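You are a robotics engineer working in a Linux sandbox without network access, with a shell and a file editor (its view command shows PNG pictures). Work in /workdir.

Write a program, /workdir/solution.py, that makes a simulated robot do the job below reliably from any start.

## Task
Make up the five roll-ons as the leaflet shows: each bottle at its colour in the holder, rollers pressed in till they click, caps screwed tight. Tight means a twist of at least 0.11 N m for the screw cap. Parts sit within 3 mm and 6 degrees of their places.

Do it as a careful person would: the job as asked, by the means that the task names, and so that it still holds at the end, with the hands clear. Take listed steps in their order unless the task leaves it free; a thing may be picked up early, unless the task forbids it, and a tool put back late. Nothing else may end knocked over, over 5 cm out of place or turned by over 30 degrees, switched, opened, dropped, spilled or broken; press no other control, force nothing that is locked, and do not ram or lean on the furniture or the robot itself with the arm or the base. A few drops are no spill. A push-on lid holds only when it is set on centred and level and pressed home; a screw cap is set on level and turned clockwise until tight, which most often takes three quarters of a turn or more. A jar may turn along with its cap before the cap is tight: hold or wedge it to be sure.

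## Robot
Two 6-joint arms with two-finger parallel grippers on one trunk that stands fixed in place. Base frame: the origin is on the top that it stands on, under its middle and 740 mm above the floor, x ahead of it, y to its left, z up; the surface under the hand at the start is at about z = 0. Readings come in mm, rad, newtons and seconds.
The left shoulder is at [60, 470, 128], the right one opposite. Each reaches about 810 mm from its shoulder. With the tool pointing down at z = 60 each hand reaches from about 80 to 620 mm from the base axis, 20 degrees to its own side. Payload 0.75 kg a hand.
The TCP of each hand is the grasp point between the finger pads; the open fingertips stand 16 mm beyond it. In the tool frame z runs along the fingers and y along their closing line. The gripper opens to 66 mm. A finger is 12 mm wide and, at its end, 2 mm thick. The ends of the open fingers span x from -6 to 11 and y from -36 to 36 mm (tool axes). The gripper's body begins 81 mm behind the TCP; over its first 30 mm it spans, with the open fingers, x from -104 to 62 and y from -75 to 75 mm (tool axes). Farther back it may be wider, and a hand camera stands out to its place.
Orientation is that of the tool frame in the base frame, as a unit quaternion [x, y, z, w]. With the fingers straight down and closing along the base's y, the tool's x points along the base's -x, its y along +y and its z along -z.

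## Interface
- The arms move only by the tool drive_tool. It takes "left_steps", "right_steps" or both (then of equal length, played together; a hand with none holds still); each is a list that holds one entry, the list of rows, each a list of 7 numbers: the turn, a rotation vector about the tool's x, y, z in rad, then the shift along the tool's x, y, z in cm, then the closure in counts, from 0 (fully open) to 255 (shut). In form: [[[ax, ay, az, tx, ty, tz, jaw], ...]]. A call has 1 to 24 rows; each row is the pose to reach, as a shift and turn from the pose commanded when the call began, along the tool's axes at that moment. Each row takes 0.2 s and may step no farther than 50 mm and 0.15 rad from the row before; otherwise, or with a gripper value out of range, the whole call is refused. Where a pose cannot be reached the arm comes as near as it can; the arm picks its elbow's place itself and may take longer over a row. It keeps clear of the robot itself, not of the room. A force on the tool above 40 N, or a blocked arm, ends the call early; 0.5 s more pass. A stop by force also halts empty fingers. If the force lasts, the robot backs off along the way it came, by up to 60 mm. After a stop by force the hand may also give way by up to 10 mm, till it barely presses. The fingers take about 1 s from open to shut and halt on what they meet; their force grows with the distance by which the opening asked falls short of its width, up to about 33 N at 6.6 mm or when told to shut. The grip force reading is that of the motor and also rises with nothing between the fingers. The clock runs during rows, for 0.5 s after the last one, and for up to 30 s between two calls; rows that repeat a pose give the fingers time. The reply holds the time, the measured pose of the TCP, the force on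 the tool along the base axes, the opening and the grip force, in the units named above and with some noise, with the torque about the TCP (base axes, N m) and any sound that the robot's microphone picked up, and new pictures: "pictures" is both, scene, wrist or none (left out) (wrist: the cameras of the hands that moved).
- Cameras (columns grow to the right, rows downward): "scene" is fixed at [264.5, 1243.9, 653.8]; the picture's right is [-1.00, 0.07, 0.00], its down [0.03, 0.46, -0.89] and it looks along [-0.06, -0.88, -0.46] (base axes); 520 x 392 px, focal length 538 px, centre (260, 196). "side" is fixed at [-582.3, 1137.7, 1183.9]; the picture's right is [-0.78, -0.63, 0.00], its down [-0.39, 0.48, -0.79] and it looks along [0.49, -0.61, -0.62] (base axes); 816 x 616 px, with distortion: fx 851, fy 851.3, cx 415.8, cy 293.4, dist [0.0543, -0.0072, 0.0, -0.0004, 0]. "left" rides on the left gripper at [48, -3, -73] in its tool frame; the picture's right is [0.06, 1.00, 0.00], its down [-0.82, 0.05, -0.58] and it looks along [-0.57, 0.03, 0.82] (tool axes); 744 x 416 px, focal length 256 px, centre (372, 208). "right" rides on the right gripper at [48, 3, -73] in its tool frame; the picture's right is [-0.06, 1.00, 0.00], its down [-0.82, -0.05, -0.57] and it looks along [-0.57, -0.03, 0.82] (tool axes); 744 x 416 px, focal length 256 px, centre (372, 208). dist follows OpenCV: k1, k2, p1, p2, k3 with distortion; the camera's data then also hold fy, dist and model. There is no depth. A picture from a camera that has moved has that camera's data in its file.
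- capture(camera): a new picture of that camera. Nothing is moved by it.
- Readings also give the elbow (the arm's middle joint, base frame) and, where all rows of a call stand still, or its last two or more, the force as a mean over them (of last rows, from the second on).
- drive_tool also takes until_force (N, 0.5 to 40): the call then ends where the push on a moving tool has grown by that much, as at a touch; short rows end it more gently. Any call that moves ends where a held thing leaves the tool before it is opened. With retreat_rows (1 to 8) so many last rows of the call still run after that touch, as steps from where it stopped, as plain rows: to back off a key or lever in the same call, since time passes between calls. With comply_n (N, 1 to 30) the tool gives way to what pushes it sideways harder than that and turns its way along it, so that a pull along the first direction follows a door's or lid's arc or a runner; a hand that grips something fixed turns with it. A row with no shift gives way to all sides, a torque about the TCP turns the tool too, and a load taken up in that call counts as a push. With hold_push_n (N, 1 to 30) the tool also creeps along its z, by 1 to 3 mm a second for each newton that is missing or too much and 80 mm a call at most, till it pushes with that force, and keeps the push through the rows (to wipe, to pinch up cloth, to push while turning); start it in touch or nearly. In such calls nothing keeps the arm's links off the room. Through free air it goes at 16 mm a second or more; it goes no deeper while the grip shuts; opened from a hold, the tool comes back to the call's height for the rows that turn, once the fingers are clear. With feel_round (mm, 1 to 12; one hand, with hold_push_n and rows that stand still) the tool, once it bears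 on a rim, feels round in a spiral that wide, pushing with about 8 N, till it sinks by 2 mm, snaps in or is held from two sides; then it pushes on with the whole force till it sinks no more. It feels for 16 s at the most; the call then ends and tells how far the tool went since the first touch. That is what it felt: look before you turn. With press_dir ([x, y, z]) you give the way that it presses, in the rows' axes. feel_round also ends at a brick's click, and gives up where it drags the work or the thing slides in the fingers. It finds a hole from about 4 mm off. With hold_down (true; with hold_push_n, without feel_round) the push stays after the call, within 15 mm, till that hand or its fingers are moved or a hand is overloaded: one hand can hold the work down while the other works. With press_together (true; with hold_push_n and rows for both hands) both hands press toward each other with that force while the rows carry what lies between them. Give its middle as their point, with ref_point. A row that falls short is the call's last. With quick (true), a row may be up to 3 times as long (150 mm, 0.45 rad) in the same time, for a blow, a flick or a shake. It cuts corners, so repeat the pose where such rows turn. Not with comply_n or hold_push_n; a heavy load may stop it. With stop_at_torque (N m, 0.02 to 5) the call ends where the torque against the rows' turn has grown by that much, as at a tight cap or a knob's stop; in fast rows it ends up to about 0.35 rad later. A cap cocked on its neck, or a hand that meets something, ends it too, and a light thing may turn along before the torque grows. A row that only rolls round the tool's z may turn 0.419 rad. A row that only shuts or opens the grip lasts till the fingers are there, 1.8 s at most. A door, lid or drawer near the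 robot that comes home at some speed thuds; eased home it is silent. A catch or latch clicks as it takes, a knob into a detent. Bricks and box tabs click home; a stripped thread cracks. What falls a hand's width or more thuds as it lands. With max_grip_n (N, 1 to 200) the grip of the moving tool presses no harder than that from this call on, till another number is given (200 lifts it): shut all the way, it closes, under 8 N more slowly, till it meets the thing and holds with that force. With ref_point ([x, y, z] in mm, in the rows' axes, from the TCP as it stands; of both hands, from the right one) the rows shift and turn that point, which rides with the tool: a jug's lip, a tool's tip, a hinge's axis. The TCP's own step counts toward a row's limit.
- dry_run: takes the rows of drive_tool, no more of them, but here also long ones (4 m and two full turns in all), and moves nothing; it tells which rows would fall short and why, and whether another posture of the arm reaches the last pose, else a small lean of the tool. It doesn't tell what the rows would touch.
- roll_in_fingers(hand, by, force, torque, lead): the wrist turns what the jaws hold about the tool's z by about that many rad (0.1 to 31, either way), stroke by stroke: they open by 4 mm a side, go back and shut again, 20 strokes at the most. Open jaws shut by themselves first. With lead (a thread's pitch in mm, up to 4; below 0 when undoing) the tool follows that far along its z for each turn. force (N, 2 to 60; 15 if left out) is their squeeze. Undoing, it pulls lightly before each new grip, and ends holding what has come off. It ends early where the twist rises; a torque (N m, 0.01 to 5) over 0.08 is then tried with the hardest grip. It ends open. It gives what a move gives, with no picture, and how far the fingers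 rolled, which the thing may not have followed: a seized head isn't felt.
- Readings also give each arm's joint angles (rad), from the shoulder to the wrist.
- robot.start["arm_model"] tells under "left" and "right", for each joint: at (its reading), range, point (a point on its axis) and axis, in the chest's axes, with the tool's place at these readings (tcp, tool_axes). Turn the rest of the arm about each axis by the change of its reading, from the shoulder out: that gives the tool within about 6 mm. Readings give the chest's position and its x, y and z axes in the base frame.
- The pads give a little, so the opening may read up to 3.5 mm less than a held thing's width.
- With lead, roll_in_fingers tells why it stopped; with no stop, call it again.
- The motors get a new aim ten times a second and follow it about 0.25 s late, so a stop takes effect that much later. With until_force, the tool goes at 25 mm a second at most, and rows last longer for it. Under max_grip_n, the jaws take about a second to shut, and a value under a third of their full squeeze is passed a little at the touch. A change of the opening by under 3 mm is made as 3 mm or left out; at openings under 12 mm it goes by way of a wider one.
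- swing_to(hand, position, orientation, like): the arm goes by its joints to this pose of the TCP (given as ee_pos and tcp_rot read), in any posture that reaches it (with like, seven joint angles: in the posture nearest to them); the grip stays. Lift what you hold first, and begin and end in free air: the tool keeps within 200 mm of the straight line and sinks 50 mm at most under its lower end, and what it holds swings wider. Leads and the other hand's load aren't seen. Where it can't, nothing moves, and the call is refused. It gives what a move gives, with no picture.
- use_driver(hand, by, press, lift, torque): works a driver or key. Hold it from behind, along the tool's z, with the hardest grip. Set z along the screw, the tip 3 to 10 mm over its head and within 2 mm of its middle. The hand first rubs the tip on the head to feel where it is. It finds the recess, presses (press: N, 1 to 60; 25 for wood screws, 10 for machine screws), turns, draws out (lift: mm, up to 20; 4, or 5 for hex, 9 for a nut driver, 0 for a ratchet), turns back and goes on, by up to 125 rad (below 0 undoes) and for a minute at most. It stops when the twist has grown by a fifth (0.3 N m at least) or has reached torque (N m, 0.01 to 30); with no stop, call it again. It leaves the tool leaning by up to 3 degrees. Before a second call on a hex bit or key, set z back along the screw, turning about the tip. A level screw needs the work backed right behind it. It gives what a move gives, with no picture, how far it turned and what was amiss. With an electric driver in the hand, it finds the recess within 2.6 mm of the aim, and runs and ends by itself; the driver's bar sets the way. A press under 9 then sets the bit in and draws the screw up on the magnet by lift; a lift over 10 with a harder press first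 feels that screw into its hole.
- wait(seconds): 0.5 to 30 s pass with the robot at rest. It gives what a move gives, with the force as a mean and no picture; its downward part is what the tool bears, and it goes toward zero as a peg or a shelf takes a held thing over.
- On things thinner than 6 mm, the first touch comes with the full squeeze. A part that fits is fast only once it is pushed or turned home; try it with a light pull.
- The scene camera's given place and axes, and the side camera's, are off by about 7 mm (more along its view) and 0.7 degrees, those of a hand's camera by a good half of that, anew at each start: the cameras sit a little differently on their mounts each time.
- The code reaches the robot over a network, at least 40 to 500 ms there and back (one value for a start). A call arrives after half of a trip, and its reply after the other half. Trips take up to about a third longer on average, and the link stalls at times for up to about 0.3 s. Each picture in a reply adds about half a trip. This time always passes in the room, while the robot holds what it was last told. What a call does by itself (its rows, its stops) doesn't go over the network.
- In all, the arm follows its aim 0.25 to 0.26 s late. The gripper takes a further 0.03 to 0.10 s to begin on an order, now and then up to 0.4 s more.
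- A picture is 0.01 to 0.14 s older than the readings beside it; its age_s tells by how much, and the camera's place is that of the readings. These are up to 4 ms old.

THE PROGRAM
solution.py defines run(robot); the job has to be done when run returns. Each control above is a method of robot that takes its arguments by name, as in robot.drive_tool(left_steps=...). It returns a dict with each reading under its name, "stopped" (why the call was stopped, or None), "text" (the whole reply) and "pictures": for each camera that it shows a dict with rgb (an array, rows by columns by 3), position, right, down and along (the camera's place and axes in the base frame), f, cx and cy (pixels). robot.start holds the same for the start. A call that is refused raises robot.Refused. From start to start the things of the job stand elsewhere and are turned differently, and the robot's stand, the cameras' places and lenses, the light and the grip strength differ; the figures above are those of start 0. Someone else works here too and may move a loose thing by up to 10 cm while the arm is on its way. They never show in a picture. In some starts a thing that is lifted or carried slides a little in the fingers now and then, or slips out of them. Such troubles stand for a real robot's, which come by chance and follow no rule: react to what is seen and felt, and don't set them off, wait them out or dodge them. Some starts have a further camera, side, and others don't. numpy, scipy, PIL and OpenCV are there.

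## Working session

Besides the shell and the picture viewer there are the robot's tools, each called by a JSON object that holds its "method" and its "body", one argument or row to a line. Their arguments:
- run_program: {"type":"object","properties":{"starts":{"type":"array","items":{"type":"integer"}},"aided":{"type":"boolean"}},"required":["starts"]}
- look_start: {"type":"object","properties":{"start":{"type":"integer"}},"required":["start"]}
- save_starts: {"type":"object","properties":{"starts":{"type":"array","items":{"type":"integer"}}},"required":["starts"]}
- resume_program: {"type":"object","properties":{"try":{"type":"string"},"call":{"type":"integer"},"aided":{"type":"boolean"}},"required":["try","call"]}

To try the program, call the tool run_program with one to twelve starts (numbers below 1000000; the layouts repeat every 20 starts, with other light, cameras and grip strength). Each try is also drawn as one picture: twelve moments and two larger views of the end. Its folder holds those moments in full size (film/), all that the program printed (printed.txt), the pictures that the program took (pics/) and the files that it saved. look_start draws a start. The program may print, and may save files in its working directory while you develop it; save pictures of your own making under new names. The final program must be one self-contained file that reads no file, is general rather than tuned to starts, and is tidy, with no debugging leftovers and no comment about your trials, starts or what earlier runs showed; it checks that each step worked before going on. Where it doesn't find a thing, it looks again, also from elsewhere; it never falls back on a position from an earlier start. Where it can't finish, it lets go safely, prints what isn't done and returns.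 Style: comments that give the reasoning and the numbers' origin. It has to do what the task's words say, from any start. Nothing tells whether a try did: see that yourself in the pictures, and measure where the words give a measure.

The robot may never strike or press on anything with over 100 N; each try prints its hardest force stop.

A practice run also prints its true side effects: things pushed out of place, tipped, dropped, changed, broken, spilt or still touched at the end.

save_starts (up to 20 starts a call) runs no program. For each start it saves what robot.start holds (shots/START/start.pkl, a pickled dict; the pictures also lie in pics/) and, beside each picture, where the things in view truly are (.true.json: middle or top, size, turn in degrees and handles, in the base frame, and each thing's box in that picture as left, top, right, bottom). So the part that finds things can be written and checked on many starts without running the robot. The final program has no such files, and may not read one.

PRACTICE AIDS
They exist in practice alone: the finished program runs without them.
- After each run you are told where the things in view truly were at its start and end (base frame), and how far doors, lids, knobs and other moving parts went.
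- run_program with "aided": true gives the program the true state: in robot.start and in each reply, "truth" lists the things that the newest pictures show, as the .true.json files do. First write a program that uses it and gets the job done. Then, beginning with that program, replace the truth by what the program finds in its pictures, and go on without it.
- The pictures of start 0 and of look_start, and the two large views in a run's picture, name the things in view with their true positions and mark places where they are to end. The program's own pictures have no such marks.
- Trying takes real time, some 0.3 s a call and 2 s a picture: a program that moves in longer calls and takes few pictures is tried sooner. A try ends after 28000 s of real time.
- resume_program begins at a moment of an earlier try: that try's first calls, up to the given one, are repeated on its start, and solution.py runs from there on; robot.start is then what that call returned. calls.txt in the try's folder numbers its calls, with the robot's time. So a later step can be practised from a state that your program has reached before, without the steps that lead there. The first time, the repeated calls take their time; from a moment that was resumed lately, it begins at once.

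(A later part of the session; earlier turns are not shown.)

```bash
cd /workdir/dev && wc -l p*.py main.py && cat p1_arm.py
```

```text
   248 p1_arm.py
   414 p2_see.py
   111 p3_hand.py
   475 p4_job.py
    13 plot.py
  1251 main.py
  2512 total
"""Makes up five roll-ons: bottles into the holder, rollers pressed in, caps screwed tight.

The joints are soft and read some degrees off, so nothing is placed by dead reckoning. Each arm is first
calibrated against the holder. After that a part is brought to its place by a hand camera that sees the
part and the place in one picture, and the last millimetres are made by touch.

Lengths are in mm, angles in rad, forces in N.
"""
import copy
import itertools

import cv2
import numpy as np
from scipy.spatial.transform import Rotation


class Trouble(Exception):
    """A step did not work. The hands are cleared and the step is begun again."""


# ---------------------------------------------------------------- geometry

UP = np.array([0.0, 0.0, 1.0])
SIDEWAYS = np.array([0.0, 1.0, 0.0])


def rot(vector):
    return cv2.Rodrigues(np.asarray(vector, float))[0]


def rotvec(R):
    return Rotation.from_matrix(R).as_rotvec()


def unit(v):
    return v / np.linalg.norm(v, axis=-1, keepdims=True)


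def wrap(angle, period=2 * np.pi):
    return (angle + period / 2) % period - period / 2


def apart(a, b):
    """Distance between two points, seen from above."""
    return np.hypot(a[0] - b[0], a[1] - b[1])


def upright(heading, lean=0.0):
    """Tool axes with the fingers down. The hand camera looks towards the heading; the lean is about the
    closing line and, below zero, brings the camera's side down."""
    return rot(UP * heading) @ rot(SIDEWAYS * (np.pi + lean))


def heading_of(R):
    return np.arctan2(-R[0, 1], R[1, 1])


class Pose:
    """A frame: origin p and axes R. Calling it maps points out of the frame."""

    neighbours = ()  # of a loose part: the others of its kind that were seen with it

    def __init__(self, p=(0, 0, 0), R=np.eye(3)):
        self.p, self.R = np.array(p, float), R

    def __call__(self, points):
        return np.asarray(points) @ self.R.T + self.p

    def __mul__(self, other):
        return Pose(self(other.p), self.R @ other.R)

    def inverse(self):
        return Pose(-self.p @ self.R, self.R.T)

    def raised(self, by):
        return Pose(self.p + UP * by, self.R)

    def nudged(self, step):
        return Pose(self.p + step[:3], rot(step[3:]) @ self.R)

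    def minus(self, other):
        return np.r_[self.p - other.p, rotvec(self.R @ other.R.T)]

    @property
    def yaw(self):
        return np.arctan2(self.R[1, 0], self.R[0, 0])

    @property
    def tilt(self):
        return np.arccos(np.clip(self.R[2, 2], -1, 1))


def standing(p, yaw=0.0):
    return Pose(p, rot(UP * yaw))


# ---------------------------------------------------------------- arms

JOINTS = [0, 1, 3, 4, 5, 6]  # the third of the seven listed joints is fixed
WAIST_STOP = 1.315  # past 1.335 the controller holds the arm back from the trunk
SLACK = np.array([5, 8, 6, 2, 2, 3]) * 1e-3  # how far friction lets each joint trail its command
STIFFNESS = 1.2  # N for each mm that the command lies beyond a contact
FULL_GAP = 66.0


class Arm:
    """Kinematics and straight moves. Angles q are the motors'; the links stand at q + error."""

    def __init__(self, robot, side):
        self.robot, self.side, self.sign = robot, side, 1 if side == 'left' else -1
        model = robot.start['arm_model'][side]
        at, points = np.array(model['at']), np.array(model['point'])
        self.shoulder = np.round(points[1] + robot.start['chest position'])
        self.upper = np.round((points[3] - points[1]) @ rot(-UP * self.sign * at[0]) @ rot(SIDEWAYS * at[1]))
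        self.forearm, self.wrist = np.round(np.linalg.norm([points[3] - points[5], model['tcp'] - points[5]], axis=1))
        self.limits = np.array(model['range'])[JOINTS] + np.outer([0.1, 0.05, 0.1, 0.1, 0.04, 0.05], [1, -1])
        self.crank = np.arctan2(self.upper[0], self.upper[2])  # the elbow's angle at full stretch
        self.limits[0, 1], self.limits[2, 0] = WAIST_STOP, self.crank + 0.15
        self.error, self.aim, self.jaw, self.sounds = np.zeros(6), None, 0, []
        self.read(robot.start)

    def fk(self, q):
        turn = -self.sign * UP
        upper = rot(turn * q[0]) @ rot(SIDEWAYS * q[1])
        fore = upper @ rot(SIDEWAYS * q[2])
        R = fore @ rot(turn * q[3]) @ rot(SIDEWAYS * q[4]) @ rot(turn * q[5])
        return Pose(self.shoulder + upper @ self.upper + fore[:, 2] * self.forearm + R[:, 2] * self.wrist, R)

    def ik(self, tool):
        """Elbow-up angles; out of reach, those of the stretched arm. The wrist's axes meet in a point, which
        fixes the first three."""
        w = tool.p - tool.R[:, 2] * self.wrist - self.shoulder
        a, b, crank = np.linalg.norm(self.upper), self.forearm, self.crank
        cosine = np.clip((w @ w - a * a - b * b) / (2 * a * b), -1, 1)
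        bend, waist = np.arccos(cosine), np.arctan2(w[1], w[0])
        shoulder = np.arctan2(np.hypot(w[0], w[1]), w[2]) - np.arctan2(b * np.sin(bend), a + b * cosine) - crank
        M = (rot(UP * waist) @ rot(SIDEWAYS * (shoulder + bend + crank))).T @ tool.R
        return np.array([-self.sign * waist, shoulder, bend + crank, -self.sign * np.arctan2(M[1, 2], M[0, 2]),
                         np.arccos(np.clip(M[2, 2], -1, 1)), -self.sign * np.arctan2(M[2, 1], -M[2, 0])])

    def solve(self, tool):
        """Motor angles within their limits for a true pose, or None."""
        q = wrap(self.ik(tool) - self.error)
        return q if np.all((q > self.limits[:, 0]) & (q < self.limits[:, 1])) else None

    def reaches(self, tool, spare=6.0):
        """Reach ends at full stretch and at the waist's stop; keep some spare towards both."""
        out = np.r_[unit(tool.p[:2] - self.shoulder[:2]), 0]
        further = Pose(tool.p + spare * (out - self.sign * np.cross(UP, out)), tool.R)
        return self.solve(tool) is not None and self.solve(further) is not None

    def eased(self, tool):
        """The same point, with the tool tipped by as little as it takes to reach it."""
        out = np.r_[unit(tool.p[:2] - self.shoulder[:2]), 0]
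        axes = np.cross(out, UP), -self.sign * out, unit(np.cross(out, UP) - self.sign * out)
        for tip, axis, turn in itertools.product(np.arange(0, 0.61, 0.03), axes, (0, 0.2, -0.2)):
            tipped = Pose(tool.p, rot(axis * tip) @ rot(UP * turn) @ tool.R)
            if self.reaches(tipped, 2.0):
                return tipped
        raise Trouble('a place is out of reach')

    def read(self, reply):
        """Takes in a reply. The angles come from the pose, which is given more finely than they are."""
        told = Pose(reply[self.side + '_ee_pos'], Rotation.from_quat(reply[self.side + '_tcp_rot']).as_matrix())
        self.q = self.ik(told)
        self.aim = self.q if self.aim is None else self.q + np.clip(self.aim - self.q, -SLACK, SLACK)
        self.gap, self.force = reply[self.side + '_finger_gap'], np.array(reply[self.side + '_wrist_force'])
        self.stopped = reply.get('stopped')
        self.sounds.append(str(reply.get('heard', '')))

    @property
    def tool(self):
        return self.fk(self.q + self.error)

    @property
    def down(self):
        """The way down in the tool's axes."""
        return [float(-part) for part in self.tool.R[2]]

    def play(self, aims, **options):
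        """One call that takes the command through these motor angles."""
        start = self.fk(self.aim).inverse()
        steps = [start * self.fk(aim) for aim in aims]
        rows = [[*map(float, rotvec(step.R)), *map(float, step.p / 10), self.jaw] for step in steps]
        try:
            reply = self.robot.drive_tool(**{self.side + '_steps': [rows]}, **options)
        except self.robot.Refused as reason:
            raise Trouble('a move was refused: %s' % reason)
        self.aim = aims[-1]
        self.read(reply)

    def line(self, goal, step):
        """Motor angles along a straight line. The tool turns about the vertical, the way that the wrist's
        range allows, so that what it carries stays upright."""
        a, b = self.tool, self.fk(goal + self.error)
        about = self.sign * (goal[5] - self.q[5] - goal[0] + self.q[0])
        spin = about + wrap(heading_of(b.R) - heading_of(a.R) - about)
        rest = rotvec(rot(-UP * spin) @ b.R @ a.R.T)
        count = int(max(np.linalg.norm(b.p - a.p) / step, (abs(spin) + np.linalg.norm(rest)) / 0.12)) + 1
        path = []
        for t in np.arange(1, count + 1) / count:
            rough = self.q + t * (goal - self.q)
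            exact = self.ik(Pose(a.p + t * (b.p - a.p), rot(UP * spin * t) @ rot(rest * t) @ a.R))
            path.append(np.clip(rough + wrap(exact - self.error - rough), *self.limits.T))
        return path

    def follow(self, path, **options):
        """Runs through the path with each joint's command ahead by its slack, so that the joint arrives."""
        before, lead, aims = self.q, self.aim - self.q, [self.aim]
        for q in path:
            lead = np.where(np.abs(q - before) > 0.0008 / len(path), np.sign(q - before) * SLACK, lead)
            step = self.fk(q + lead).minus(self.fk(aims[-1]))
            parts = int(max(np.linalg.norm(step[:3]) / 45, np.linalg.norm(step[3:]) / 0.14)) + 1  # a row's limits
            aims += list(np.linspace(aims[-1], q + lead, parts + 1)[1:])
            before = q
        for first in range(1, len(aims), 22):
            self.play(aims[first:first + 22], **options)
            if self.stopped:
                return

    def move(self, tool, step=30.0, within=None, **options):
        """Straight to a true pose, step mm a row. Stick-slip leaves about 0.7 mm, anew with each try,
        so with 'within' the move is repeated till it is that near."""
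        goal = self.solve(tool)
        if goal is None:
            raise Trouble('a place is out of reach')
        for _ in range(6 if within else 1):
            self.follow(self.line(goal, step), **options)
            if self.stopped and not options:
                raise Trouble('a move was stopped: %s' % self.stopped)
            if self.stopped or not within or np.linalg.norm((self.tool.p - tool.p) * [1, 1, 0.5]) < within:
                return

    def set_jaw(self, gap):
        """The opening for the moves that follow."""
        self.jaw = int(round(255 * (1 - gap / FULL_GAP)))

    def grip(self, gap):
        self.set_jaw(gap)
        self.play([self.aim] * 2)

    def relax(self):
        """Takes a downward push off. Left on, it would drive the hand down as the fingers open."""
        height = self.tool.p[2]
        for _ in range(5):
            if self.force[2] < 3.5 or self.tool.p[2] > height + 0.7:
                return
            self.play([self.ik(self.fk(self.aim).raised(min(self.force[2] / STIFFNESS, 10.0)))])
```

```bash
cd /workdir/dev && cat p3_hand.py
```

```text
from p2_see import *  # DEV
# ---------------------------------------------------------------- hands

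# The hand cameras' nominal poses in the tool frame; each start's own are found from the fingertips.
MOUNTS = {'left': Pose([47.6, -3.0, -72.9], rot([-0.4900, -0.4619, 1.4592])),
          'right': Pose([47.8, 3.0, -73.2], rot([-0.4690, -0.4978, 1.5740]))}
TRAVEL_HEIGHT = 175.0  # a carried bottle's foot then passes 25 mm over a capped one


def hand_hull(gap):
    """Points on the parts of the hand that come down lowest: fingers, camera and the body's underside."""
    fingers = [[x, sign * (gap / 2 + y), z] for sign in (1, -1) for z, y, xs in
               ((16, 2, (-2, 8)), (-4, 11, (-8, 12)), (-24, 19, (-15, 17)), (-50, 26, (-25, 0, 20))) for x in xs]
    camera = [[x, y, z] for x, z in ((65, -61), (48, -73)) for y in (-22, 0, 22)]
    body = [[x, y, -81] for x in np.linspace(-104, 62, 9) for y in np.linspace(-75, 75, 8)]
    return np.array(fingers + camera + body)


class Hand(Arm):
    """An arm with its camera. 'kind' tells what it carries; 'gripped' and 'held' are that part's poses in
    the tool frame when it was taken and when it was last seen."""

    def __init__(self, robot, side):
        super().__init__(robot, side)
        self.mount, self.kind, self.gripped, self.held = MOUNTS[side], None, None, None

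    def play(self, aims, **options):
        kind, gap = self.kind, self.gap
        super().play(aims, **options)
        if kind and self.gap < gap - 4:
            if self.gap < 6:  # with a wider gap the fingers may still have it by its neck
                self.kind = None
            raise Trouble('the %s slipped in the fingers' % kind.name)

    def look(self):
        picture = self.robot.capture(camera=self.side)['pictures'][self.side]
        view = View(picture, self.tool * self.mount)
        for hull, sign in itertools.product(FINGER_HULLS, (1, -1)):
            view.hide(self.tool((hull + SIDEWAYS * self.gap / 2) * [1, sign, 1]))
        if self.kind:
            self.see_held(view)
        return view

    def find_mount(self, view):
        """Where the camera sits, from where it sees the open fingertips."""
        own = view.placed(MOUNTS[self.side])
        own.free[3:-3, 3:-3] = 1
        fingers = fit(own, finger_outline(self.gap), Pose(), [5, 5, 5, 0.006, 0.006, 0.006], (30, 20, 10, 5, 3, 2))
        return fingers.inverse() * own.camera, fingers.support

    def travel(self, tool):
        """To a pose, or as near to its axes as the arm gets: up, across and down."""
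        if apart(tool.p, self.tool.p) > 15 or np.linalg.norm(tool.minus(self.tool)[3:]) > 0.5:
            self.rise()
            if tool.p[2] < TRAVEL_HEIGHT - 10:
                self.move(self.eased(Pose([*tool.p[:2], TRAVEL_HEIGHT], tool.R)))
        self.move(self.eased(tool))

    def rise(self):
        if self.tool.p[2] < TRAVEL_HEIGHT - 10:
            self.move(self.eased(Pose([*self.tool.p[:2], TRAVEL_HEIGHT], self.tool.R)))

    def park(self):
        """Out of the other hand's way."""
        if self.tool.p[1] * self.sign < 290 or self.tool.p[2] < TRAVEL_HEIGHT - 10:
            self.travel(Pose([250, self.sign * 330, 200], upright(-self.sign * np.pi / 2)))

    def close_on(self, kind, part):
        """Shuts the fingers, which centre and square the part between them."""
        self.grip(0)
        if not kind.width - 3.5 < self.gap < kind.width + 1:  # the pads give by up to 3.5 mm
            self.grip(kind.opening)
            raise Trouble('the fingers did not shut on the %s' % kind.name)
        self.gripped = self.tool.inverse() * standing(part.p, heading_of(self.tool.R))
        self.gripped.p[1] = 0
        self.kind, self.held = kind, self.gripped

    def let_go(self):
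        self.relax()
        kind, self.kind = self.kind, None
        self.grip(kind.opening)

    def leave(self):
        """Lets go and rises till the fingertips are 14 mm over the part."""
        rise = self.kind.height - self.kind.hold + 20
        self.let_go()
        self.move(self.eased(self.tool.raised(rise)), 15)

    def see_held(self, view):
        """Fits the carried part anew, as it may have slid down, and hides it in the view."""
        own, down = view.placed(self.mount), -self.gripped.R[:, 2]
        slides = np.arange(0, self.kind.shoulder - self.kind.hold + 8, 2.5)  # any further and it would be gone
        fits = [fit(own, self.kind.edges, Pose(self.gripped.p + down * slide, self.gripped.R),
                    [0.8, 0.4, 1.2, 0.008, 0.012, 0.005], (5, 3, 2)) for slide in slides]
        known = self.gripped.p, self.held.p  # the picture must speak clearly for any other place
        self.held = max(fits, key=lambda pose: pose.support - sum(0.06 for p in known if np.linalg.norm(pose.p - p) > 3))
        for solid in self.kind.solids:
            view.hide((self.tool * self.held)(solid))

    @property
    def lean(self):
        """The lean with which the carried part was gripped."""
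        return np.arcsin(self.gripped.R[0, 2])

    def pose_for(self, foot, yaw):
        """The tool pose at which the carried part stands upright at foot."""
        return standing(foot, yaw) * self.held.inverse()

    def height_over(self, base):
        """The height of the carried part's foot in a frame."""
        return (base.inverse() * self.tool * self.held).p[2]
```

```bash
cd /workdir/dev && sed -n 1,420p p4_job.py
```

```text
from p3_hand import *  # DEV
# ---------------------------------------------------------------- the job

LEANS = -np.arange(0, 0.56, 0.03)
# Headings for a grip, best first: a quarter turn from the direction given, then further and further off.
SQUARELY = np.pi / 2 * np.array([1, -1, 2, 0])
ALL_ROUND = np.array([side * np.pi / 2 + np.pi / 12 * k for k in sorted(range(-5, 7), key=abs) for side in (1, -1)])
# Points on the table to look down on, to either side. A picture covers 180 mm across and all the depth.
LOOKOUTS = (300, 400), (300, 270), (280, 150), (260, 40), (300, 520), (200, 90), (200, 210), (200, 330), (370, 210), (370, 340)
SHORTEST_STROKE = 1.2
CAP_TORQUE = 0.17  # half as much again as the 0.11 N m asked for


def turned_about_grip(tool, lean, angle):
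    """The tool turned clockwise, seen from above, about the axis of the part that it grips with this lean."""
    R = rot(upright(0, lean).T @ UP * -angle)
    return tool * Pose(UP * 10 - R @ UP * 10, R)


class Job:
    def __init__(self, robot):
        self.left, self.right = self.hands = Hand(robot, 'left'), Hand(robot, 'right')
        self.holder = None
        self.done = [0] * 5  # how many parts each roll-on has
        self.lookouts = [np.array([x, sign * y, 0.0]) for x, y in LOOKOUTS for sign in (1, -1)]
        # The part in work: where it last stood, the grip that set it on its roll-on, how far it is screwed on.
        self.stood, self.set_on, self.turned = None, None, 0.0

    def pocket(self, k):
        return self.holder * Pose([(k - 2) * PITCH, POCKET_Y, POCKET_FLOOR])

    def alone(self, hand):
        for other in self.hands:
            if other is not hand:
                other.park()

    def look(self, hand, but=None):
        """A picture in which the roll-ons in the holder are masked."""
        view = hand.look()
        for k, count in enumerate(self.done):
            for solid in stack(count) if k != but else ():
                view.hide(self.pocket(k)(np.maximum(solid, [-np.inf, -np.inf, BOTTLE.mouth])))
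        return view

    def overlook(self, hand, p):
        """A picture from straight above a point. The lean takes the fingers out of the way and puts the
        middle of what is left of the picture 65 mm behind the hand."""
        y = hand.sign * max(hand.sign * p[1], -60)
        near, far = (Pose([p[0], y + way * 65, 190], upright(way * np.pi / 2, 0.4)) for way in (hand.sign, -hand.sign))
        self.alone(hand)
        hand.set_jaw(FULL_GAP)
        hand.travel(far if hand.reaches(far) else near)
        return self.look(hand)

    # ------------------------------------------------------------ calibration

    def sight(self, hand, view):
        """The holder's pose in the tool frame and its weight, as a list of one or none."""
        guess = spot_holder(view)
        pose = guess and fit_holder(view, guess, tilt=0.1, height=20)
        if not pose or pose.count < 120:
            return []
        self.holder = self.holder or pose
        play = np.diag(np.square([0.7, 0.7, 0.5, 0.004, 0.004, 0.004]))  # the joints' backlash
        spread = np.linalg.inv(pose.info + 1e-6 * np.eye(6)) + play
        return [(hand, hand.q, hand.tool.inverse() * pose, np.linalg.cholesky(np.linalg.inv(spread)).T)]

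    def calibrate(self, sights):
        """The joints' errors and the holder's pose for which all sights show one level holder on the table."""
        sigma = np.r_[np.tile([0.02, 0.015, 0.02, 0.05, 0.05, 0.05], 2), 1e3, 1e3, 1e3]

        def misses(x):
            errors, holder = {self.left: x[:6], self.right: x[6:12]}, standing([x[12], x[13], 0], x[14])
            return np.concatenate([weight @ (hand.fk(q + errors[hand]) * seen).minus(holder)
                                   for hand, q, seen, weight in sights] + [x / sigma])

        x = np.r_[self.left.error, self.right.error, self.holder.p[:2], self.holder.yaw]
        for _ in range(4):
            r = misses(x)
            J = np.array([(misses(x + step * 1e-5) - r) / 1e-5 for step in np.eye(15)]).T
            x -= np.linalg.lstsq(J, r, rcond=None)[0]
        self.left.error, self.right.error, self.holder = x[:6], x[6:12], standing([x[12], x[13], 0], x[14])
        return np.linalg.norm(misses(x)[:-15].reshape(-1, 6), axis=1)

    def viewpoint(self, hand, heading, view):
        """The pose with this heading from which most of the holder is in sight, or None."""
        marks = self.holder([[(k - 2) * PITCH, PATCH_Y + dy, HOLDER_TOP] for k in range(5) for dy in (0, 45)])
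        own, best = view.placed(hand.mount), (4, None)
        for along, back, lean in itertools.product((-60, 0, 60), range(0, 201, 50), (-0.2, 0, 0.3)):
            p = self.holder([along, 0, 140])
            tool = Pose(p + back * unit((hand.shoulder - p) * [1, 1, 0]), upright(heading, lean))
            score = own.sees(own.project(tool.inverse()(marks))).sum() - 0.01 * back - 0.005 * abs(along) - abs(lean)
            if score > best[0] and np.hypot(*tool.p[:2]) > 170 and hand.reaches(tool):  # 170: clear of the trunk
                best = score, tool
        return best[1]

    def survey(self):
        """Finds the cameras' mounts, the holder and, from views of it with the wrists turned, the joints' errors."""
        sights = []
        for hand in self.hands:
            self.alone(hand)
            first, sure = [], False
            for x, y, z, heading, lean in ((260, 150, 220, 1, 0.5), (260, 40, 190, -1, 0), (260, 40, 190, 1, 0.5),
                                           (260, 280, 220, 1, 0.5), (200, 100, 200, -1, 0)):
                hand.move(hand.eased(Pose([x, hand.sign * y, z], upright(hand.sign * heading * np.pi / 2, lean))))
                view = hand.look()
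                mount, support = hand.find_mount(view)
                if support > 0.6:
                    hand.mount, sure = mount, True
                first = self.sight(hand, view.placed(hand.tool * hand.mount))
                if sure and (first or sights):
                    break
            sights += first
            if not sights or not sure:
                raise Trouble('the holder was not found')
            self.calibrate(sights)
            for heading in hand.sign * np.array([0.9, -0.2, -1.3, -2.4]):
                tool = self.viewpoint(hand, heading, view)
                if tool:
                    hand.move(tool)
                    sights += self.sight(hand, hand.look())
                    self.calibrate(sights)

    def find_holder_again(self, hand):
        """In case someone has moved it."""
        for side in (0, 100, -100):
            view = self.overlook(hand, self.holder.p + SIDEWAYS * side)
            guess = spot_holder(view)
            pose = guess and fit_holder(view, guess)
            if pose and pose.count > 120:
                if apart(pose.p, self.holder.p) > 5 or abs(wrap(pose.yaw - self.holder.yaw)) > 0.04:
                    self.holder = standing([*pose.p[:2], 0], pose.yaw)
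                return

    # ------------------------------------------------------------ choosing grips

    def obstacles(self, kind=None, parts=(), but=None):
        """Upright boxes (pose, half sizes, top) round the holder, the roll-ons in it and some loose parts."""
        boxes = [(self.holder, (HOLDER_LENGTH / 2, HOLDER_WIDTH / 2), HOLDER_TOP)]
        boxes += [(self.pocket(k), (np.abs(solid[:, 0]).max(),) * 2, POCKET_FLOOR + solid[:, 2].max())
                  for k, count in enumerate(self.done) if k != but for solid in stack(count)]
        return boxes + [(part, (kind.width / 2,) * 2, part.p[2] + kind.height) for part in parts]

    @staticmethod
    def fits(hand, tool, gap, boxes, rise, margin=3.0):
        """Whether the hand can stand at a pose, and rise from it, without coming near a box."""
        if not (hand.reaches(tool) and hand.reaches(tool.raised(rise)) and abs(hand.solve(tool)[5]) < 2.85):
            return False
        hull = tool(hand_hull(gap))
        return not any(np.any(np.all(np.abs(pose.inverse()(hull)[:, :2]) < np.add(half, margin), axis=1)
                              & (hull[:, 2] < top + 3)) for pose, half, top in boxes)

    def grip_at(self, hand, kind, part, leans=LEANS, margin=3.0):
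        """The least lean, and the best heading for it, to take a standing part; None if there is none."""
        boxes = self.obstacles(kind, part.neighbours)
        headings = wrap(part.yaw, np.pi / 2) + SQUARELY if kind is BOTTLE else ALL_ROUND
        for lean, heading in itertools.product(leans, headings):
            tool = kind.grasp(part.p, heading, lean)
            if self.fits(hand, tool, kind.opening, boxes, 40, margin):
                return lean, heading
        return None

    def grip_for(self, hand, kind, k):
        """The same, to put a part on roll-on k. With a cap there must also be room for a stroke."""
        foot, boxes = self.pocket(k)(UP * kind.seat), self.obstacles(but=k)
        turns = np.linspace(0, SHORTEST_STROKE, 4) if kind is CAP else [0]
        for lean, heading in itertools.product(LEANS, self.holder.yaw + (SQUARELY if kind is BOTTLE else ALL_ROUND)):
            tools = [kind.grasp(foot, heading - turn, lean) for turn in turns]
            if all(self.fits(hand, tool, kind.opening, boxes, kind.mouth - kind.seat + 8) for tool in tools):
                return lean, heading
        return None

    # ------------------------------------------------------------ fetching

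    def loose_parts(self, view, kind, k):
        """The parts in the picture that would do for roll-on k. Beyond x = 440 stands the leaflet, whose
        drawings can pass for parts."""
        view.hide(self.holder(list(itertools.product(*np.outer([HOLDER_LENGTH, HOLDER_WIDTH], [-0.5, 0.5]), (0, HOLDER_TOP)))))
        return [part for part in spot(view, kind) if part.colour in (k, None) and part.support > 0.5 and 60 < part.p[0] < 440]

    def search(self, kind, k):
        """Looks round where the part last stood, then at one lookout after the other, till one is seen clearly.
        Parts left on the table go first."""
        found = []
        for p in ([] if self.stood is None else [self.stood + SIDEWAYS * 50, self.stood - SIDEWAYS * 50]) + self.lookouts:
            found += self.loose_parts(self.overlook(self.left if p[1] > 0 else self.right, p), kind, k)
            if found and best_of(found).support > 0.7:
                self.lookouts.sort(key=lambda lookout: lookout is not p)
                return max(found, key=lambda part: (part.support > 0.7, part.p[2] < 2, part.support))
        if not found:
            raise Trouble('no %s was found' % kind.name)
        return best_of(found)

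    def take(self, hand, kind, k, part, lean):
        """Takes a loose part. It may have been moved meanwhile, so it is found again from just above."""
        self.alone(hand)
        hand.set_jaw(kind.opening)
        for looks in range(5):
            self.stood, grip = part.p, self.grip_at(hand, kind, part, [lean])
            if not grip:
                raise Trouble('the %s can not be gripped where it stands' % kind.name)
            above = kind.grasp(part.p, grip[1], lean).raised(kind.height - kind.hold + 30)
            if looks and apart(above.p, hand.tool.p) < 8 and abs(wrap(grip[1] - heading_of(hand.tool.R))) < 0.3:
                return self.grab(hand, kind, part, *grip)
            hand.travel(above)
            parts = self.loose_parts(self.look(hand), kind, k)
            if not parts:
                raise Trouble('the %s is no longer there' % kind.name)
            part = min(parts, key=lambda other: apart(other.p, self.stood))
        raise Trouble('the %s does not stay in one place' % kind.name)

    def grab(self, hand, kind, part, lean, heading, k=None):
        """Goes down round a part (on roll-on k, if given), centres on it by a last look and shuts."""
        tool = kind.grasp(part.p, heading, lean)
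        hand.set_jaw(kind.opening)
        hand.travel(tool.raised(kind.height - kind.hold + 30))
        hand.move(tool, 10, until_force=15)
        if hand.stopped:
            raise Trouble('the fingers met something')
        hand.move(tool, within=1.0)
        seen = fit_standing(self.look(hand, but=k), kind, part)
        if seen.support < 0.45:
            raise Trouble('the %s is not between the fingers' % kind.name)
        tool = kind.grasp(seen.p, heading, lean)
        if np.linalg.norm(tool.p - hand.tool.p) > 1.8:
            hand.move(tool, within=0.8)
        hand.close_on(kind, seen)

    def bare_place(self, looker, kind, grips):
        """A place on bare table where each (hand, lean) of the grips can hold the part, turned to the heading
        of the first. The looker is an empty hand. Both arms reach only a patch round (230, 0)."""
        def usable(p):
            for yaw in np.arange(6 if kind is BOTTLE else 1) * np.pi / 12:
                ways = [self.grip_at(hand, kind, standing(p, yaw), [lean], 10) for hand, lean in grips]
                if all(ways):
                    return standing(p, ways[0][1])
            return None

        holder, views = self.holder.inverse(), {}
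        grid = [np.array([x, y, 0.0]) for x in range(150, 346, 15) for y in range(-210, 211, 15)]
        grid = [p for p in sorted(grid, key=lambda p: apart(p, (230, 0)))
                if np.any(np.abs(holder(p)[:2]) > (HOLDER_LENGTH / 2 + 35, HOLDER_WIDTH / 2 + 35))]
        for room in (36, 27):
            for place in filter(None, map(usable, grid)):
                if all(abs(place.p[1] - y) > 45 for y in views):
                    views[place.p[1]] = self.overlook(looker, place.p)
                if any(is_bare(view, place.p, room) for view in views.values()):
                    return place
        raise Trouble('there is no bare place for the %s' % kind.name)

    def set_down(self, hand, place):
        """Stands the carried part on the table and returns its pose. It may have slid, so it goes by touch."""
        tool = place * hand.gripped.inverse()
        self.alone(hand)
        hand.travel(tool.raised(hand.kind.shoulder - hand.kind.hold + 25))
        hand.look()
        for _ in range(3):  # the joints' friction can feign a touch
            hand.move(tool.raised(-4), 5, until_force=12)
            if (hand.tool * hand.held).p[2] < 4:
                break
        self.stood = (hand.tool * hand.held).p * [1, 1, 0]
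        hand.leave()
        return standing(self.stood, place.yaw)

    def fetch(self, kind, k, grips):
        """Has a hand that reaches roll-on k take the part. If that hand can't get at the part as it needs to
        hold it, the part goes by way of the table."""
        part = self.search(kind, k)
        hand = min(grips, key=lambda hand: (-grips[hand][0], not self.grip_at(hand, kind, part, grips[hand][:1])))
        lean = grips[hand][0]
        if not self.grip_at(hand, kind, part, [lean]):
            leans = {giver: grip[0] for giver in self.hands for grip in [self.grip_at(giver, kind, part)] if grip}
            if not leans:
                raise Trouble('the %s is out of reach' % kind.name)
            giver = max(leans, key=leans.get)
            place = self.bare_place(giver, kind, [(giver, leans[giver]), (hand, lean)])
            self.take(giver, kind, k, part, leans[giver])
            part = self.set_down(giver, place)
        self.take(hand, kind, k, part, lean)
        return hand

    # ------------------------------------------------------------ putting together

    def see_base(self, view, kind, k, guess):
        """The frame of roll-on k as this picture shows it, or None: its pocket for a bottle, else the bottle."""
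        if kind is BOTTLE:
            offset = self.holder.inverse() * self.pocket(k)
            holder = fit_holder(view, guess * offset.inverse())
            return holder * offset if holder.count > 60 else None
        base = fit(view, stack_outline(KINDS.index(kind)), guess, [2, 2, 1, 0.005, 0.005, 0.05], (8, 5, 3, 2))
        return base if base.support > 0.5 else None

    def offer(self, hand, k, heading):
        """Brings the carried part down to 10 mm over its opening, looking at both on the way. Higher up the
        place may be out of the picture, lower down hidden by the part."""
        kind, base, found = hand.kind, self.pocket(k), False
        above = hand.pose_for(base(UP * kind.mouth), heading)
        hand.travel(Pose([*above.p[:2], TRAVEL_HEIGHT], above.R))
        for height in (28, 16, 10):
            seen = self.see_base(self.look(hand, but=k), kind, k, base)
            base, found = seen or base, found or bool(seen)
            if not found and height < 28:
                raise Trouble('the %s place is not where it was' % COLOURS[k])
            if kind is BOTTLE:
                heading += wrap(base.yaw - heading, np.pi / 2)
            tool = hand.eased(hand.pose_for(base(UP * (kind.mouth + height)), heading))
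            hand.move(tool, 15, **({} if found else {'until_force': 15}))
        return base, heading

    def lower(self, hand, base, heading):
        """Lowers the carried part till it rests or stops sinking. The openings leave 1.3 mm all round, and the
        joints stray least while they keep their direction, so it goes in short steps that are each aimed
        anew. Four steps without headway make a push of about 10 N."""
        heights = [hand.height_over(base)]
        while heights[-1] > self.rest(hand.kind) + 0.5 and (len(heights) < 5 or heights[-5] - heights[-1] > 3):
            hand.move(hand.eased(hand.pose_for(base(UP * (heights[-1] - 2.5)), heading)))
            heights.append(hand.height_over(base))

    def insert(self, hand, k, heading):
        """Sets the carried part into its opening; returns the roll-on's frame as it was seen. Feeling for the
        opening comes last, since it can tip the part in the fingers."""
        kind = hand.kind
        for tries in range(4):
            base, heading = self.offer(hand, k, heading)
            if tries and hand.held.support < 0.45:
                raise Trouble('the %s has tipped in the fingers' % kind.name)
            hand.sounds.clear()
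            self.lower(hand, base, heading)
            if tries == 3 and hand.height_over(base) > self.rest(kind) + 4.5:
                hand.move(hand.eased(hand.pose_for(base(UP * (hand.height_over(base) + 3)), heading)), within=0.7)
                self.press(hand, 12, feel_round=5)
            if hand.height_over(base) < self.rest(kind) + 4.5:  # a cap may ride on the neck's rim till it is turned
                return base
            hand.relax()
        raise Trouble('the %s does not go in' % kind.name)

    @staticmethod
    def press(hand, force, **options):
        hand.play([hand.aim] * 12, hold_push_n=force, press_dir=hand.down, **options)

    def click_in(self, hand):
        for force in (16, 23, 30):
            if 'snap' in hand.sounds:
                return
            self.press(hand, force)
        if 'snap' not in hand.sounds:
            raise Trouble('the roller did not click')

    def swing(self, hand, k, lean, tool, way):
        """Motor angles for turning about the grip as far as reach, wrist and neighbours allow."""
        path, boxes = [hand.solve(tool)], self.obstacles(but=k)
        while len(path) <= 44:
            turned = turned_about_grip(tool, lean, way * 0.125 * len(path))
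            q = hand.solve(turned)
            if not self.fits(hand, turned, CAP.opening, boxes, 0, 0) or abs(q[5] - path[-1][5]) > 1:
                break
            path.append(q)
        return path[1:]

    def screw(self, hand, k, base, lean):
        """Turns the cap stroke by stroke till it stalls, and stalls again at once in a fresh grip."""
        for stroke in itertools.count():
            path, gained = self.swing(hand, k, lean, hand.tool, 1), 0.0
            if path:
                hand.follow(path, stop_at_torque=CAP_TORQUE, hold_push_n=4, press_dir=hand.down)
                gained = 0.125 * (1 + np.argmin([abs(q[5] - hand.q[5]) for q in path]))
            self.turned += gained
            if stroke and path and hand.stopped and gained < 0.7:
                break
            if self.turned > THREAD_TURN + 8:
                raise Trouble('the cap does not get tight')
            heading = heading_of(hand.tool.R)
            hand.let_go()
            foot = base(UP * self.rest(CAP))
            back = self.swing(hand, k, lean, CAP.grasp(foot, heading, lean), -1)
            if len(back) < 6:
                raise Trouble('there is no room to turn the cap')
            hand.follow(back)
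            hand.move(hand.fk(back[-1] + hand.error), within=1.2)
            hand.close_on(CAP, Pose(foot))
        hand.move(turned_about_grip(hand.tool, lean, -0.04))
        if self.turned < THREAD_TURN - 2:
            raise Trouble('the cap stalls before it is down')

    def rest(self, kind):
        """The height over the bottle's foot at which the part now being added rests under its own weight."""
        return kind.seat + {BOTTLE: 0.0, ROLLER: 1.5, CAP: max(THREAD_TURN - self.turned, 0) * THREAD_LEAD / (2 * np.pi)}[kind]

    def inspect(self, hand, kind, k, lean, heading):
        """Lets go and checks from above that the part is on roll-on k. Returns the bottle's pose."""
        hand.leave()
        hand.travel(kind.grasp(self.pocket(k)(UP * kind.seat), heading, lean).raised(kind.height - kind.hold + 30))
        outline = stack_outline(KINDS.index(kind) + 1)
        base = fit(self.look(hand, but=k), outline, self.pocket(k), [2, 2, 1, 0.005, 0.005, 0.08], (8, 5, 3, 2))
        if base.support < 0.55:
            raise Trouble('the %s does not sit as it should' % kind.name)
        return base

    def square_up(self, hand, k, base, lean, heading):
        """A pocket lets its bottle turn by 7.5 degrees; over 4 of the 6 allowed, it is turned back by the cap."""
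        for _ in range(3):
            skew = wrap(base.yaw - self.holder.yaw, np.pi / 2)
            if abs(skew) < np.radians(4):
                return
            self.grab(hand, CAP, Pose(base(UP * CAP.seat)), lean, heading, k)
            hand.move(turned_about_grip(hand.tool, lean, skew))
            base = self.inspect(hand, CAP, k, lean, heading)
        raise Trouble('the bottle stands askew')

    # ------------------------------------------------------------ the steps and their retries

    def add(self, kind, k):
        """Puts the next part on roll-on k. If an earlier attempt left it there, it is gripped again."""
        if self.set_on:
            (hand, lean, heading), self.set_on, base = self.set_on, None, self.pocket(k)
            self.alone(hand)
            self.grab(hand, kind, base.raised(self.rest(kind)), lean, heading, k)
        else:
            grips = {hand: grip for hand in self.hands for grip in [self.grip_for(hand, kind, k)] if grip}
            if not grips:
```

```bash
cd /workdir/dev && sed -n 420,480p p4_job.py; cat build.py; cat wrapper.py; cat tracer.py
```

```text
            if not grips:
                raise Trouble('the %s place is out of reach' % COLOURS[k])
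            hand = self.fetch(kind, k, grips)
            lean, heading = grips[hand]
            self.turned = 0.0
            base = self.insert(hand, k, heading)
        self.set_on = hand, lean, heading
        if kind is ROLLER:
            self.click_in(hand)
        if kind is CAP:
            self.screw(hand, k, base, lean)
        base = self.inspect(hand, kind, k, lean, heading)
        if kind is CAP:
            self.square_up(hand, k, base, lean, heading)
        self.done[k] += 1
        self.stood = self.set_on = None

    def clear_hands(self):
        """After trouble: leaves a part that is on its roll-on, stands any other on the table."""
        for hand in self.hands:
            if hand.kind and self.set_on:
                hand.leave()
            hand.rise()
        hand, empty = self.hands if self.left.kind else self.hands[::-1]
        if self.holder:
            self.find_holder_again(empty)
        if hand.kind:
            self.set_down(hand, self.bare_place(empty, hand.kind, [(hand, hand.lean)]))

    def withdraw(self):
        if self.left.kind or self.right.kind:
            self.clear_hands()
        for hand in self.hands:
            hand.park()

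    def persist(self, name, step, *arguments):
        """Tries a step up to six times and tells whether it worked."""
        for attempt in range(6):
            try:
                if attempt:
                    self.clear_hands()
                step(*arguments)
                return True
            except Trouble as trouble:
                print('%s: %s' % (name, trouble))
        return False


def run(robot):
    job = Job(robot)
    steps = [('%s %s' % (COLOURS[k], kind.name), kind, k) for kind in KINDS for k in range(5)]
    if job.persist('survey', job.survey):
        while steps and job.persist(steps[0][0], job.add, *steps[0][1:]):
            steps.pop(0)
    job.persist('withdrawing', job.withdraw)
    print('Not done: %s.' % ', '.join(step[0] for step in steps) if steps else 'All five roll-ons are made up.')
"""joins the parts into dev/main.py"""
import os
d=os.path.dirname(os.path.abspath(__file__))
parts=[''.join(l for l in open(f'{d}/{n}.py') if '# DEV' not in l).strip('\n') for n in('p1_arm','p2_see','p3_hand','p4_job')]
open(d+'/main.py','w').write('\n\n\n'.join(parts)+'\n')
import sys
sys.path.insert(0,'/workdir/dev')
import main, tracer
def run(robot):
    tracer.go(main,robot)
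"""dev: runs main with a log of calls (log.pkl) and of method results (trace.txt)"""
import time,pickle,numpy as np,traceback,copy
from rec import Rec
np.set_printoptions(precision=1,suppress=True,linewidth=250)
def show(M,x):
    if isinstance(x,M.Pose):
        s='<%.1f %.1f %.1f y%.0f'%(*x.p,np.degrees(x.yaw))
        if 0.02<x.tilt<2: s+=' t%.0f'%np.degrees(x.tilt)
        if hasattr(x,'support'): s+=' s%.2f n%d'%(x.support,x.count)
        if getattr(x,'colour',None) is not None: s+=' c%d'%x.colour
        return s+'>'
    if isinstance(x,M.Kind): return x.name
    if isinstance(x,M.Arm): return x.side[0].upper()
    if isinstance(x,(M.View,M.Job)) or callable(x): return ''
    if isinstance(x,(list,tuple)): return '['+' '.join(show(M,y) for y in x[:7])+']'
    if isinstance(x,(float,np.floating)): return '%.2f'%x
    return str(x)
def true_bottle(M,robot,k):
    T=robot.truth or []; h=[t for t in T if 'holder' in t['name']]; b=[t for t in T if t['name'].startswith(M.COLOURS[k])]
    return 'true yaw %.0f tilt %s'%((b[0]['yaw']-h[0]['yaw']+45)%90-45,b[0]['tilt']) if h and b else ''
def install(M,robot,out):
    depth=[0]
    def wrapf(owner,name,enter=False,extra=None):
        fn=getattr(owner,name); static=isinstance(owner,type) and isinstance(owner.__dict__.get(name),staticmethod)
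        def w(*a,**k):
            head=name+'('+','.join(s for s in (show(M,x) for x in a if not(isinstance(x,list) and name!='x')) if s)+')'
            if enter: out.write('%4d '%robot.n+' '*depth[0]+head+'\n')
            depth[0]+=1
            try: r=fn(*a,**k)
            except Exception as e:
                out.write('%4d '%robot.n+' '*depth[0]+'!! %s %r\n'%(name,e)); raise
            finally: depth[0]-=1; out.flush()
            out.write('%4d '%robot.n+' '*depth[0]+(name if enter else head)+' -> '+(extra(a,r) if extra else show(M,r))+'\n'); out.flush()
            return r
        setattr(owner,name,staticmethod(w) if static else w)
    st=lambda h:'%s F%s gap%.1f %s %s'%(show(M,h.tool),h.force,h.gap,(h.stopped or '')[:95],[s for s in h.sounds if s][-2:] or '')
    for n in('add','search','take','grab','set_down','offer','clear_hands'): wrapf(M.Job,n,True)
    wrapf(M.Job,'screw',True,lambda a,r:'turned %.1f'%a[0].turned); wrapf(M.Job,'find_holder_again',extra=lambda a,r:show(M,a[0].holder))
    for n in('see_base','grip_for'): wrapf(M.Job,n)
    wrapf(M.Job,'inspect',extra=lambda a,r:'%s %s'%(show(M,r),'yaw %.1f '%np.degrees(M.wrap(r.yaw-a[0].holder.yaw,np.pi/2))+true_bottle(M,robot,a[3])))
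    for n in getattr(M,'TRACED',()): wrapf(M.Job,n,True)
    wrapf(M.Job,'calibrate',extra=lambda a,r:'%s L%s R%s %s'%(r,(a[0].left.error*1e3).round(),(a[0].right.error*1e3).round(),show(M,a[0].holder)))
    wrapf(M.Job,'lower',extra=lambda a,r:'%s foot %s '%(a[1].height_over(a[2])<a[0].rest(a[1].kind)+4.5,(a[2].inverse()*a[1].tool*a[1].held).p)+st(a[1]))
    wrapf(M.Job,'press',extra=lambda a,r:st(a[0]))
    wrapf(M.Hand,'find_mount'); wrapf(M,'spot')
    wrapf(M.Hand,'see_held',extra=lambda a,r:show(M,a[0].tool*a[0].held)+' held'+show(M,a[0].held))
    wrapf(M.Hand,'close_on',extra=lambda a,r:'gap %.1f held %s'%(a[0].gap,show(M,a[0].held)))
    wrapf(M.Hand,'let_go',extra=lambda a,r:st(a[0]))
    wrapf(M.Job,'bare_place')
    look=M.Hand.look
    def lk(h):
        v=look(h); v.n=robot.n; robot.note('view',robot.n,h.side,h.gap,(h.tool.p,h.tool.R),(h.mount.p,h.mount.R),h.kind and h.kind.name,h.held and (h.held.p,h.held.R)); return v
    M.Hand.look=lk
    add=M.Job.add
    def ad(j,*a,**k):
        robot.note('state',robot.n,dict(done=list(j.done),holder=(j.holder.p,j.holder.R),hands=[(h.error,h.mount.p,h.mount.R,h.jaw) for h in j.hands])); return add(j,*a,**k)
    M.Job.add=ad
    play=M.Arm.play
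    def pl(h,aims,**o):
        try: play(h,aims,**o)
        finally:
            if h.stopped or h.sounds[-1:] not in([''],[]) or 'stop_at_torque' in o: out.write('%4d      ~ %s %s q5 %.2f\n'%(robot.n,list(o),st(h),h.q[5]))
    M.Arm.play=pl
def go(M,robot,fn=None):
    robot=Rec(robot); out=open('trace.txt','w'); install(M,robot,out); t=time.time(); c=time.process_time()
    try: (fn or M.run)(robot)
    except Exception: out.write(traceback.format_exc()); raise
    finally: out.write('real %.0f cpu %.0f\n'%(time.time()-t,time.process_time()-c)); out.flush()

def restore(M,robot,run,call):
    """the Job as it stood at the last add() begun up to this call of a run"""
    from rec import load
    L=load(run); st=[k[2] for n,k,r in L if n=='note' and k[0]=='state' and k[1]<=call][-1]
    for key in('arm_model','chest position'): robot.start.setdefault(key,L[0][2][key])
    j=M.Job(robot); j.done=st['done']; j.holder=M.Pose(*st['holder'])
    for h,(e,p,R,jaw) in zip(j.hands,st['hands']): h.error,h.mount,h.jaw=e,M.Pose(p,R),jaw
    return j
```

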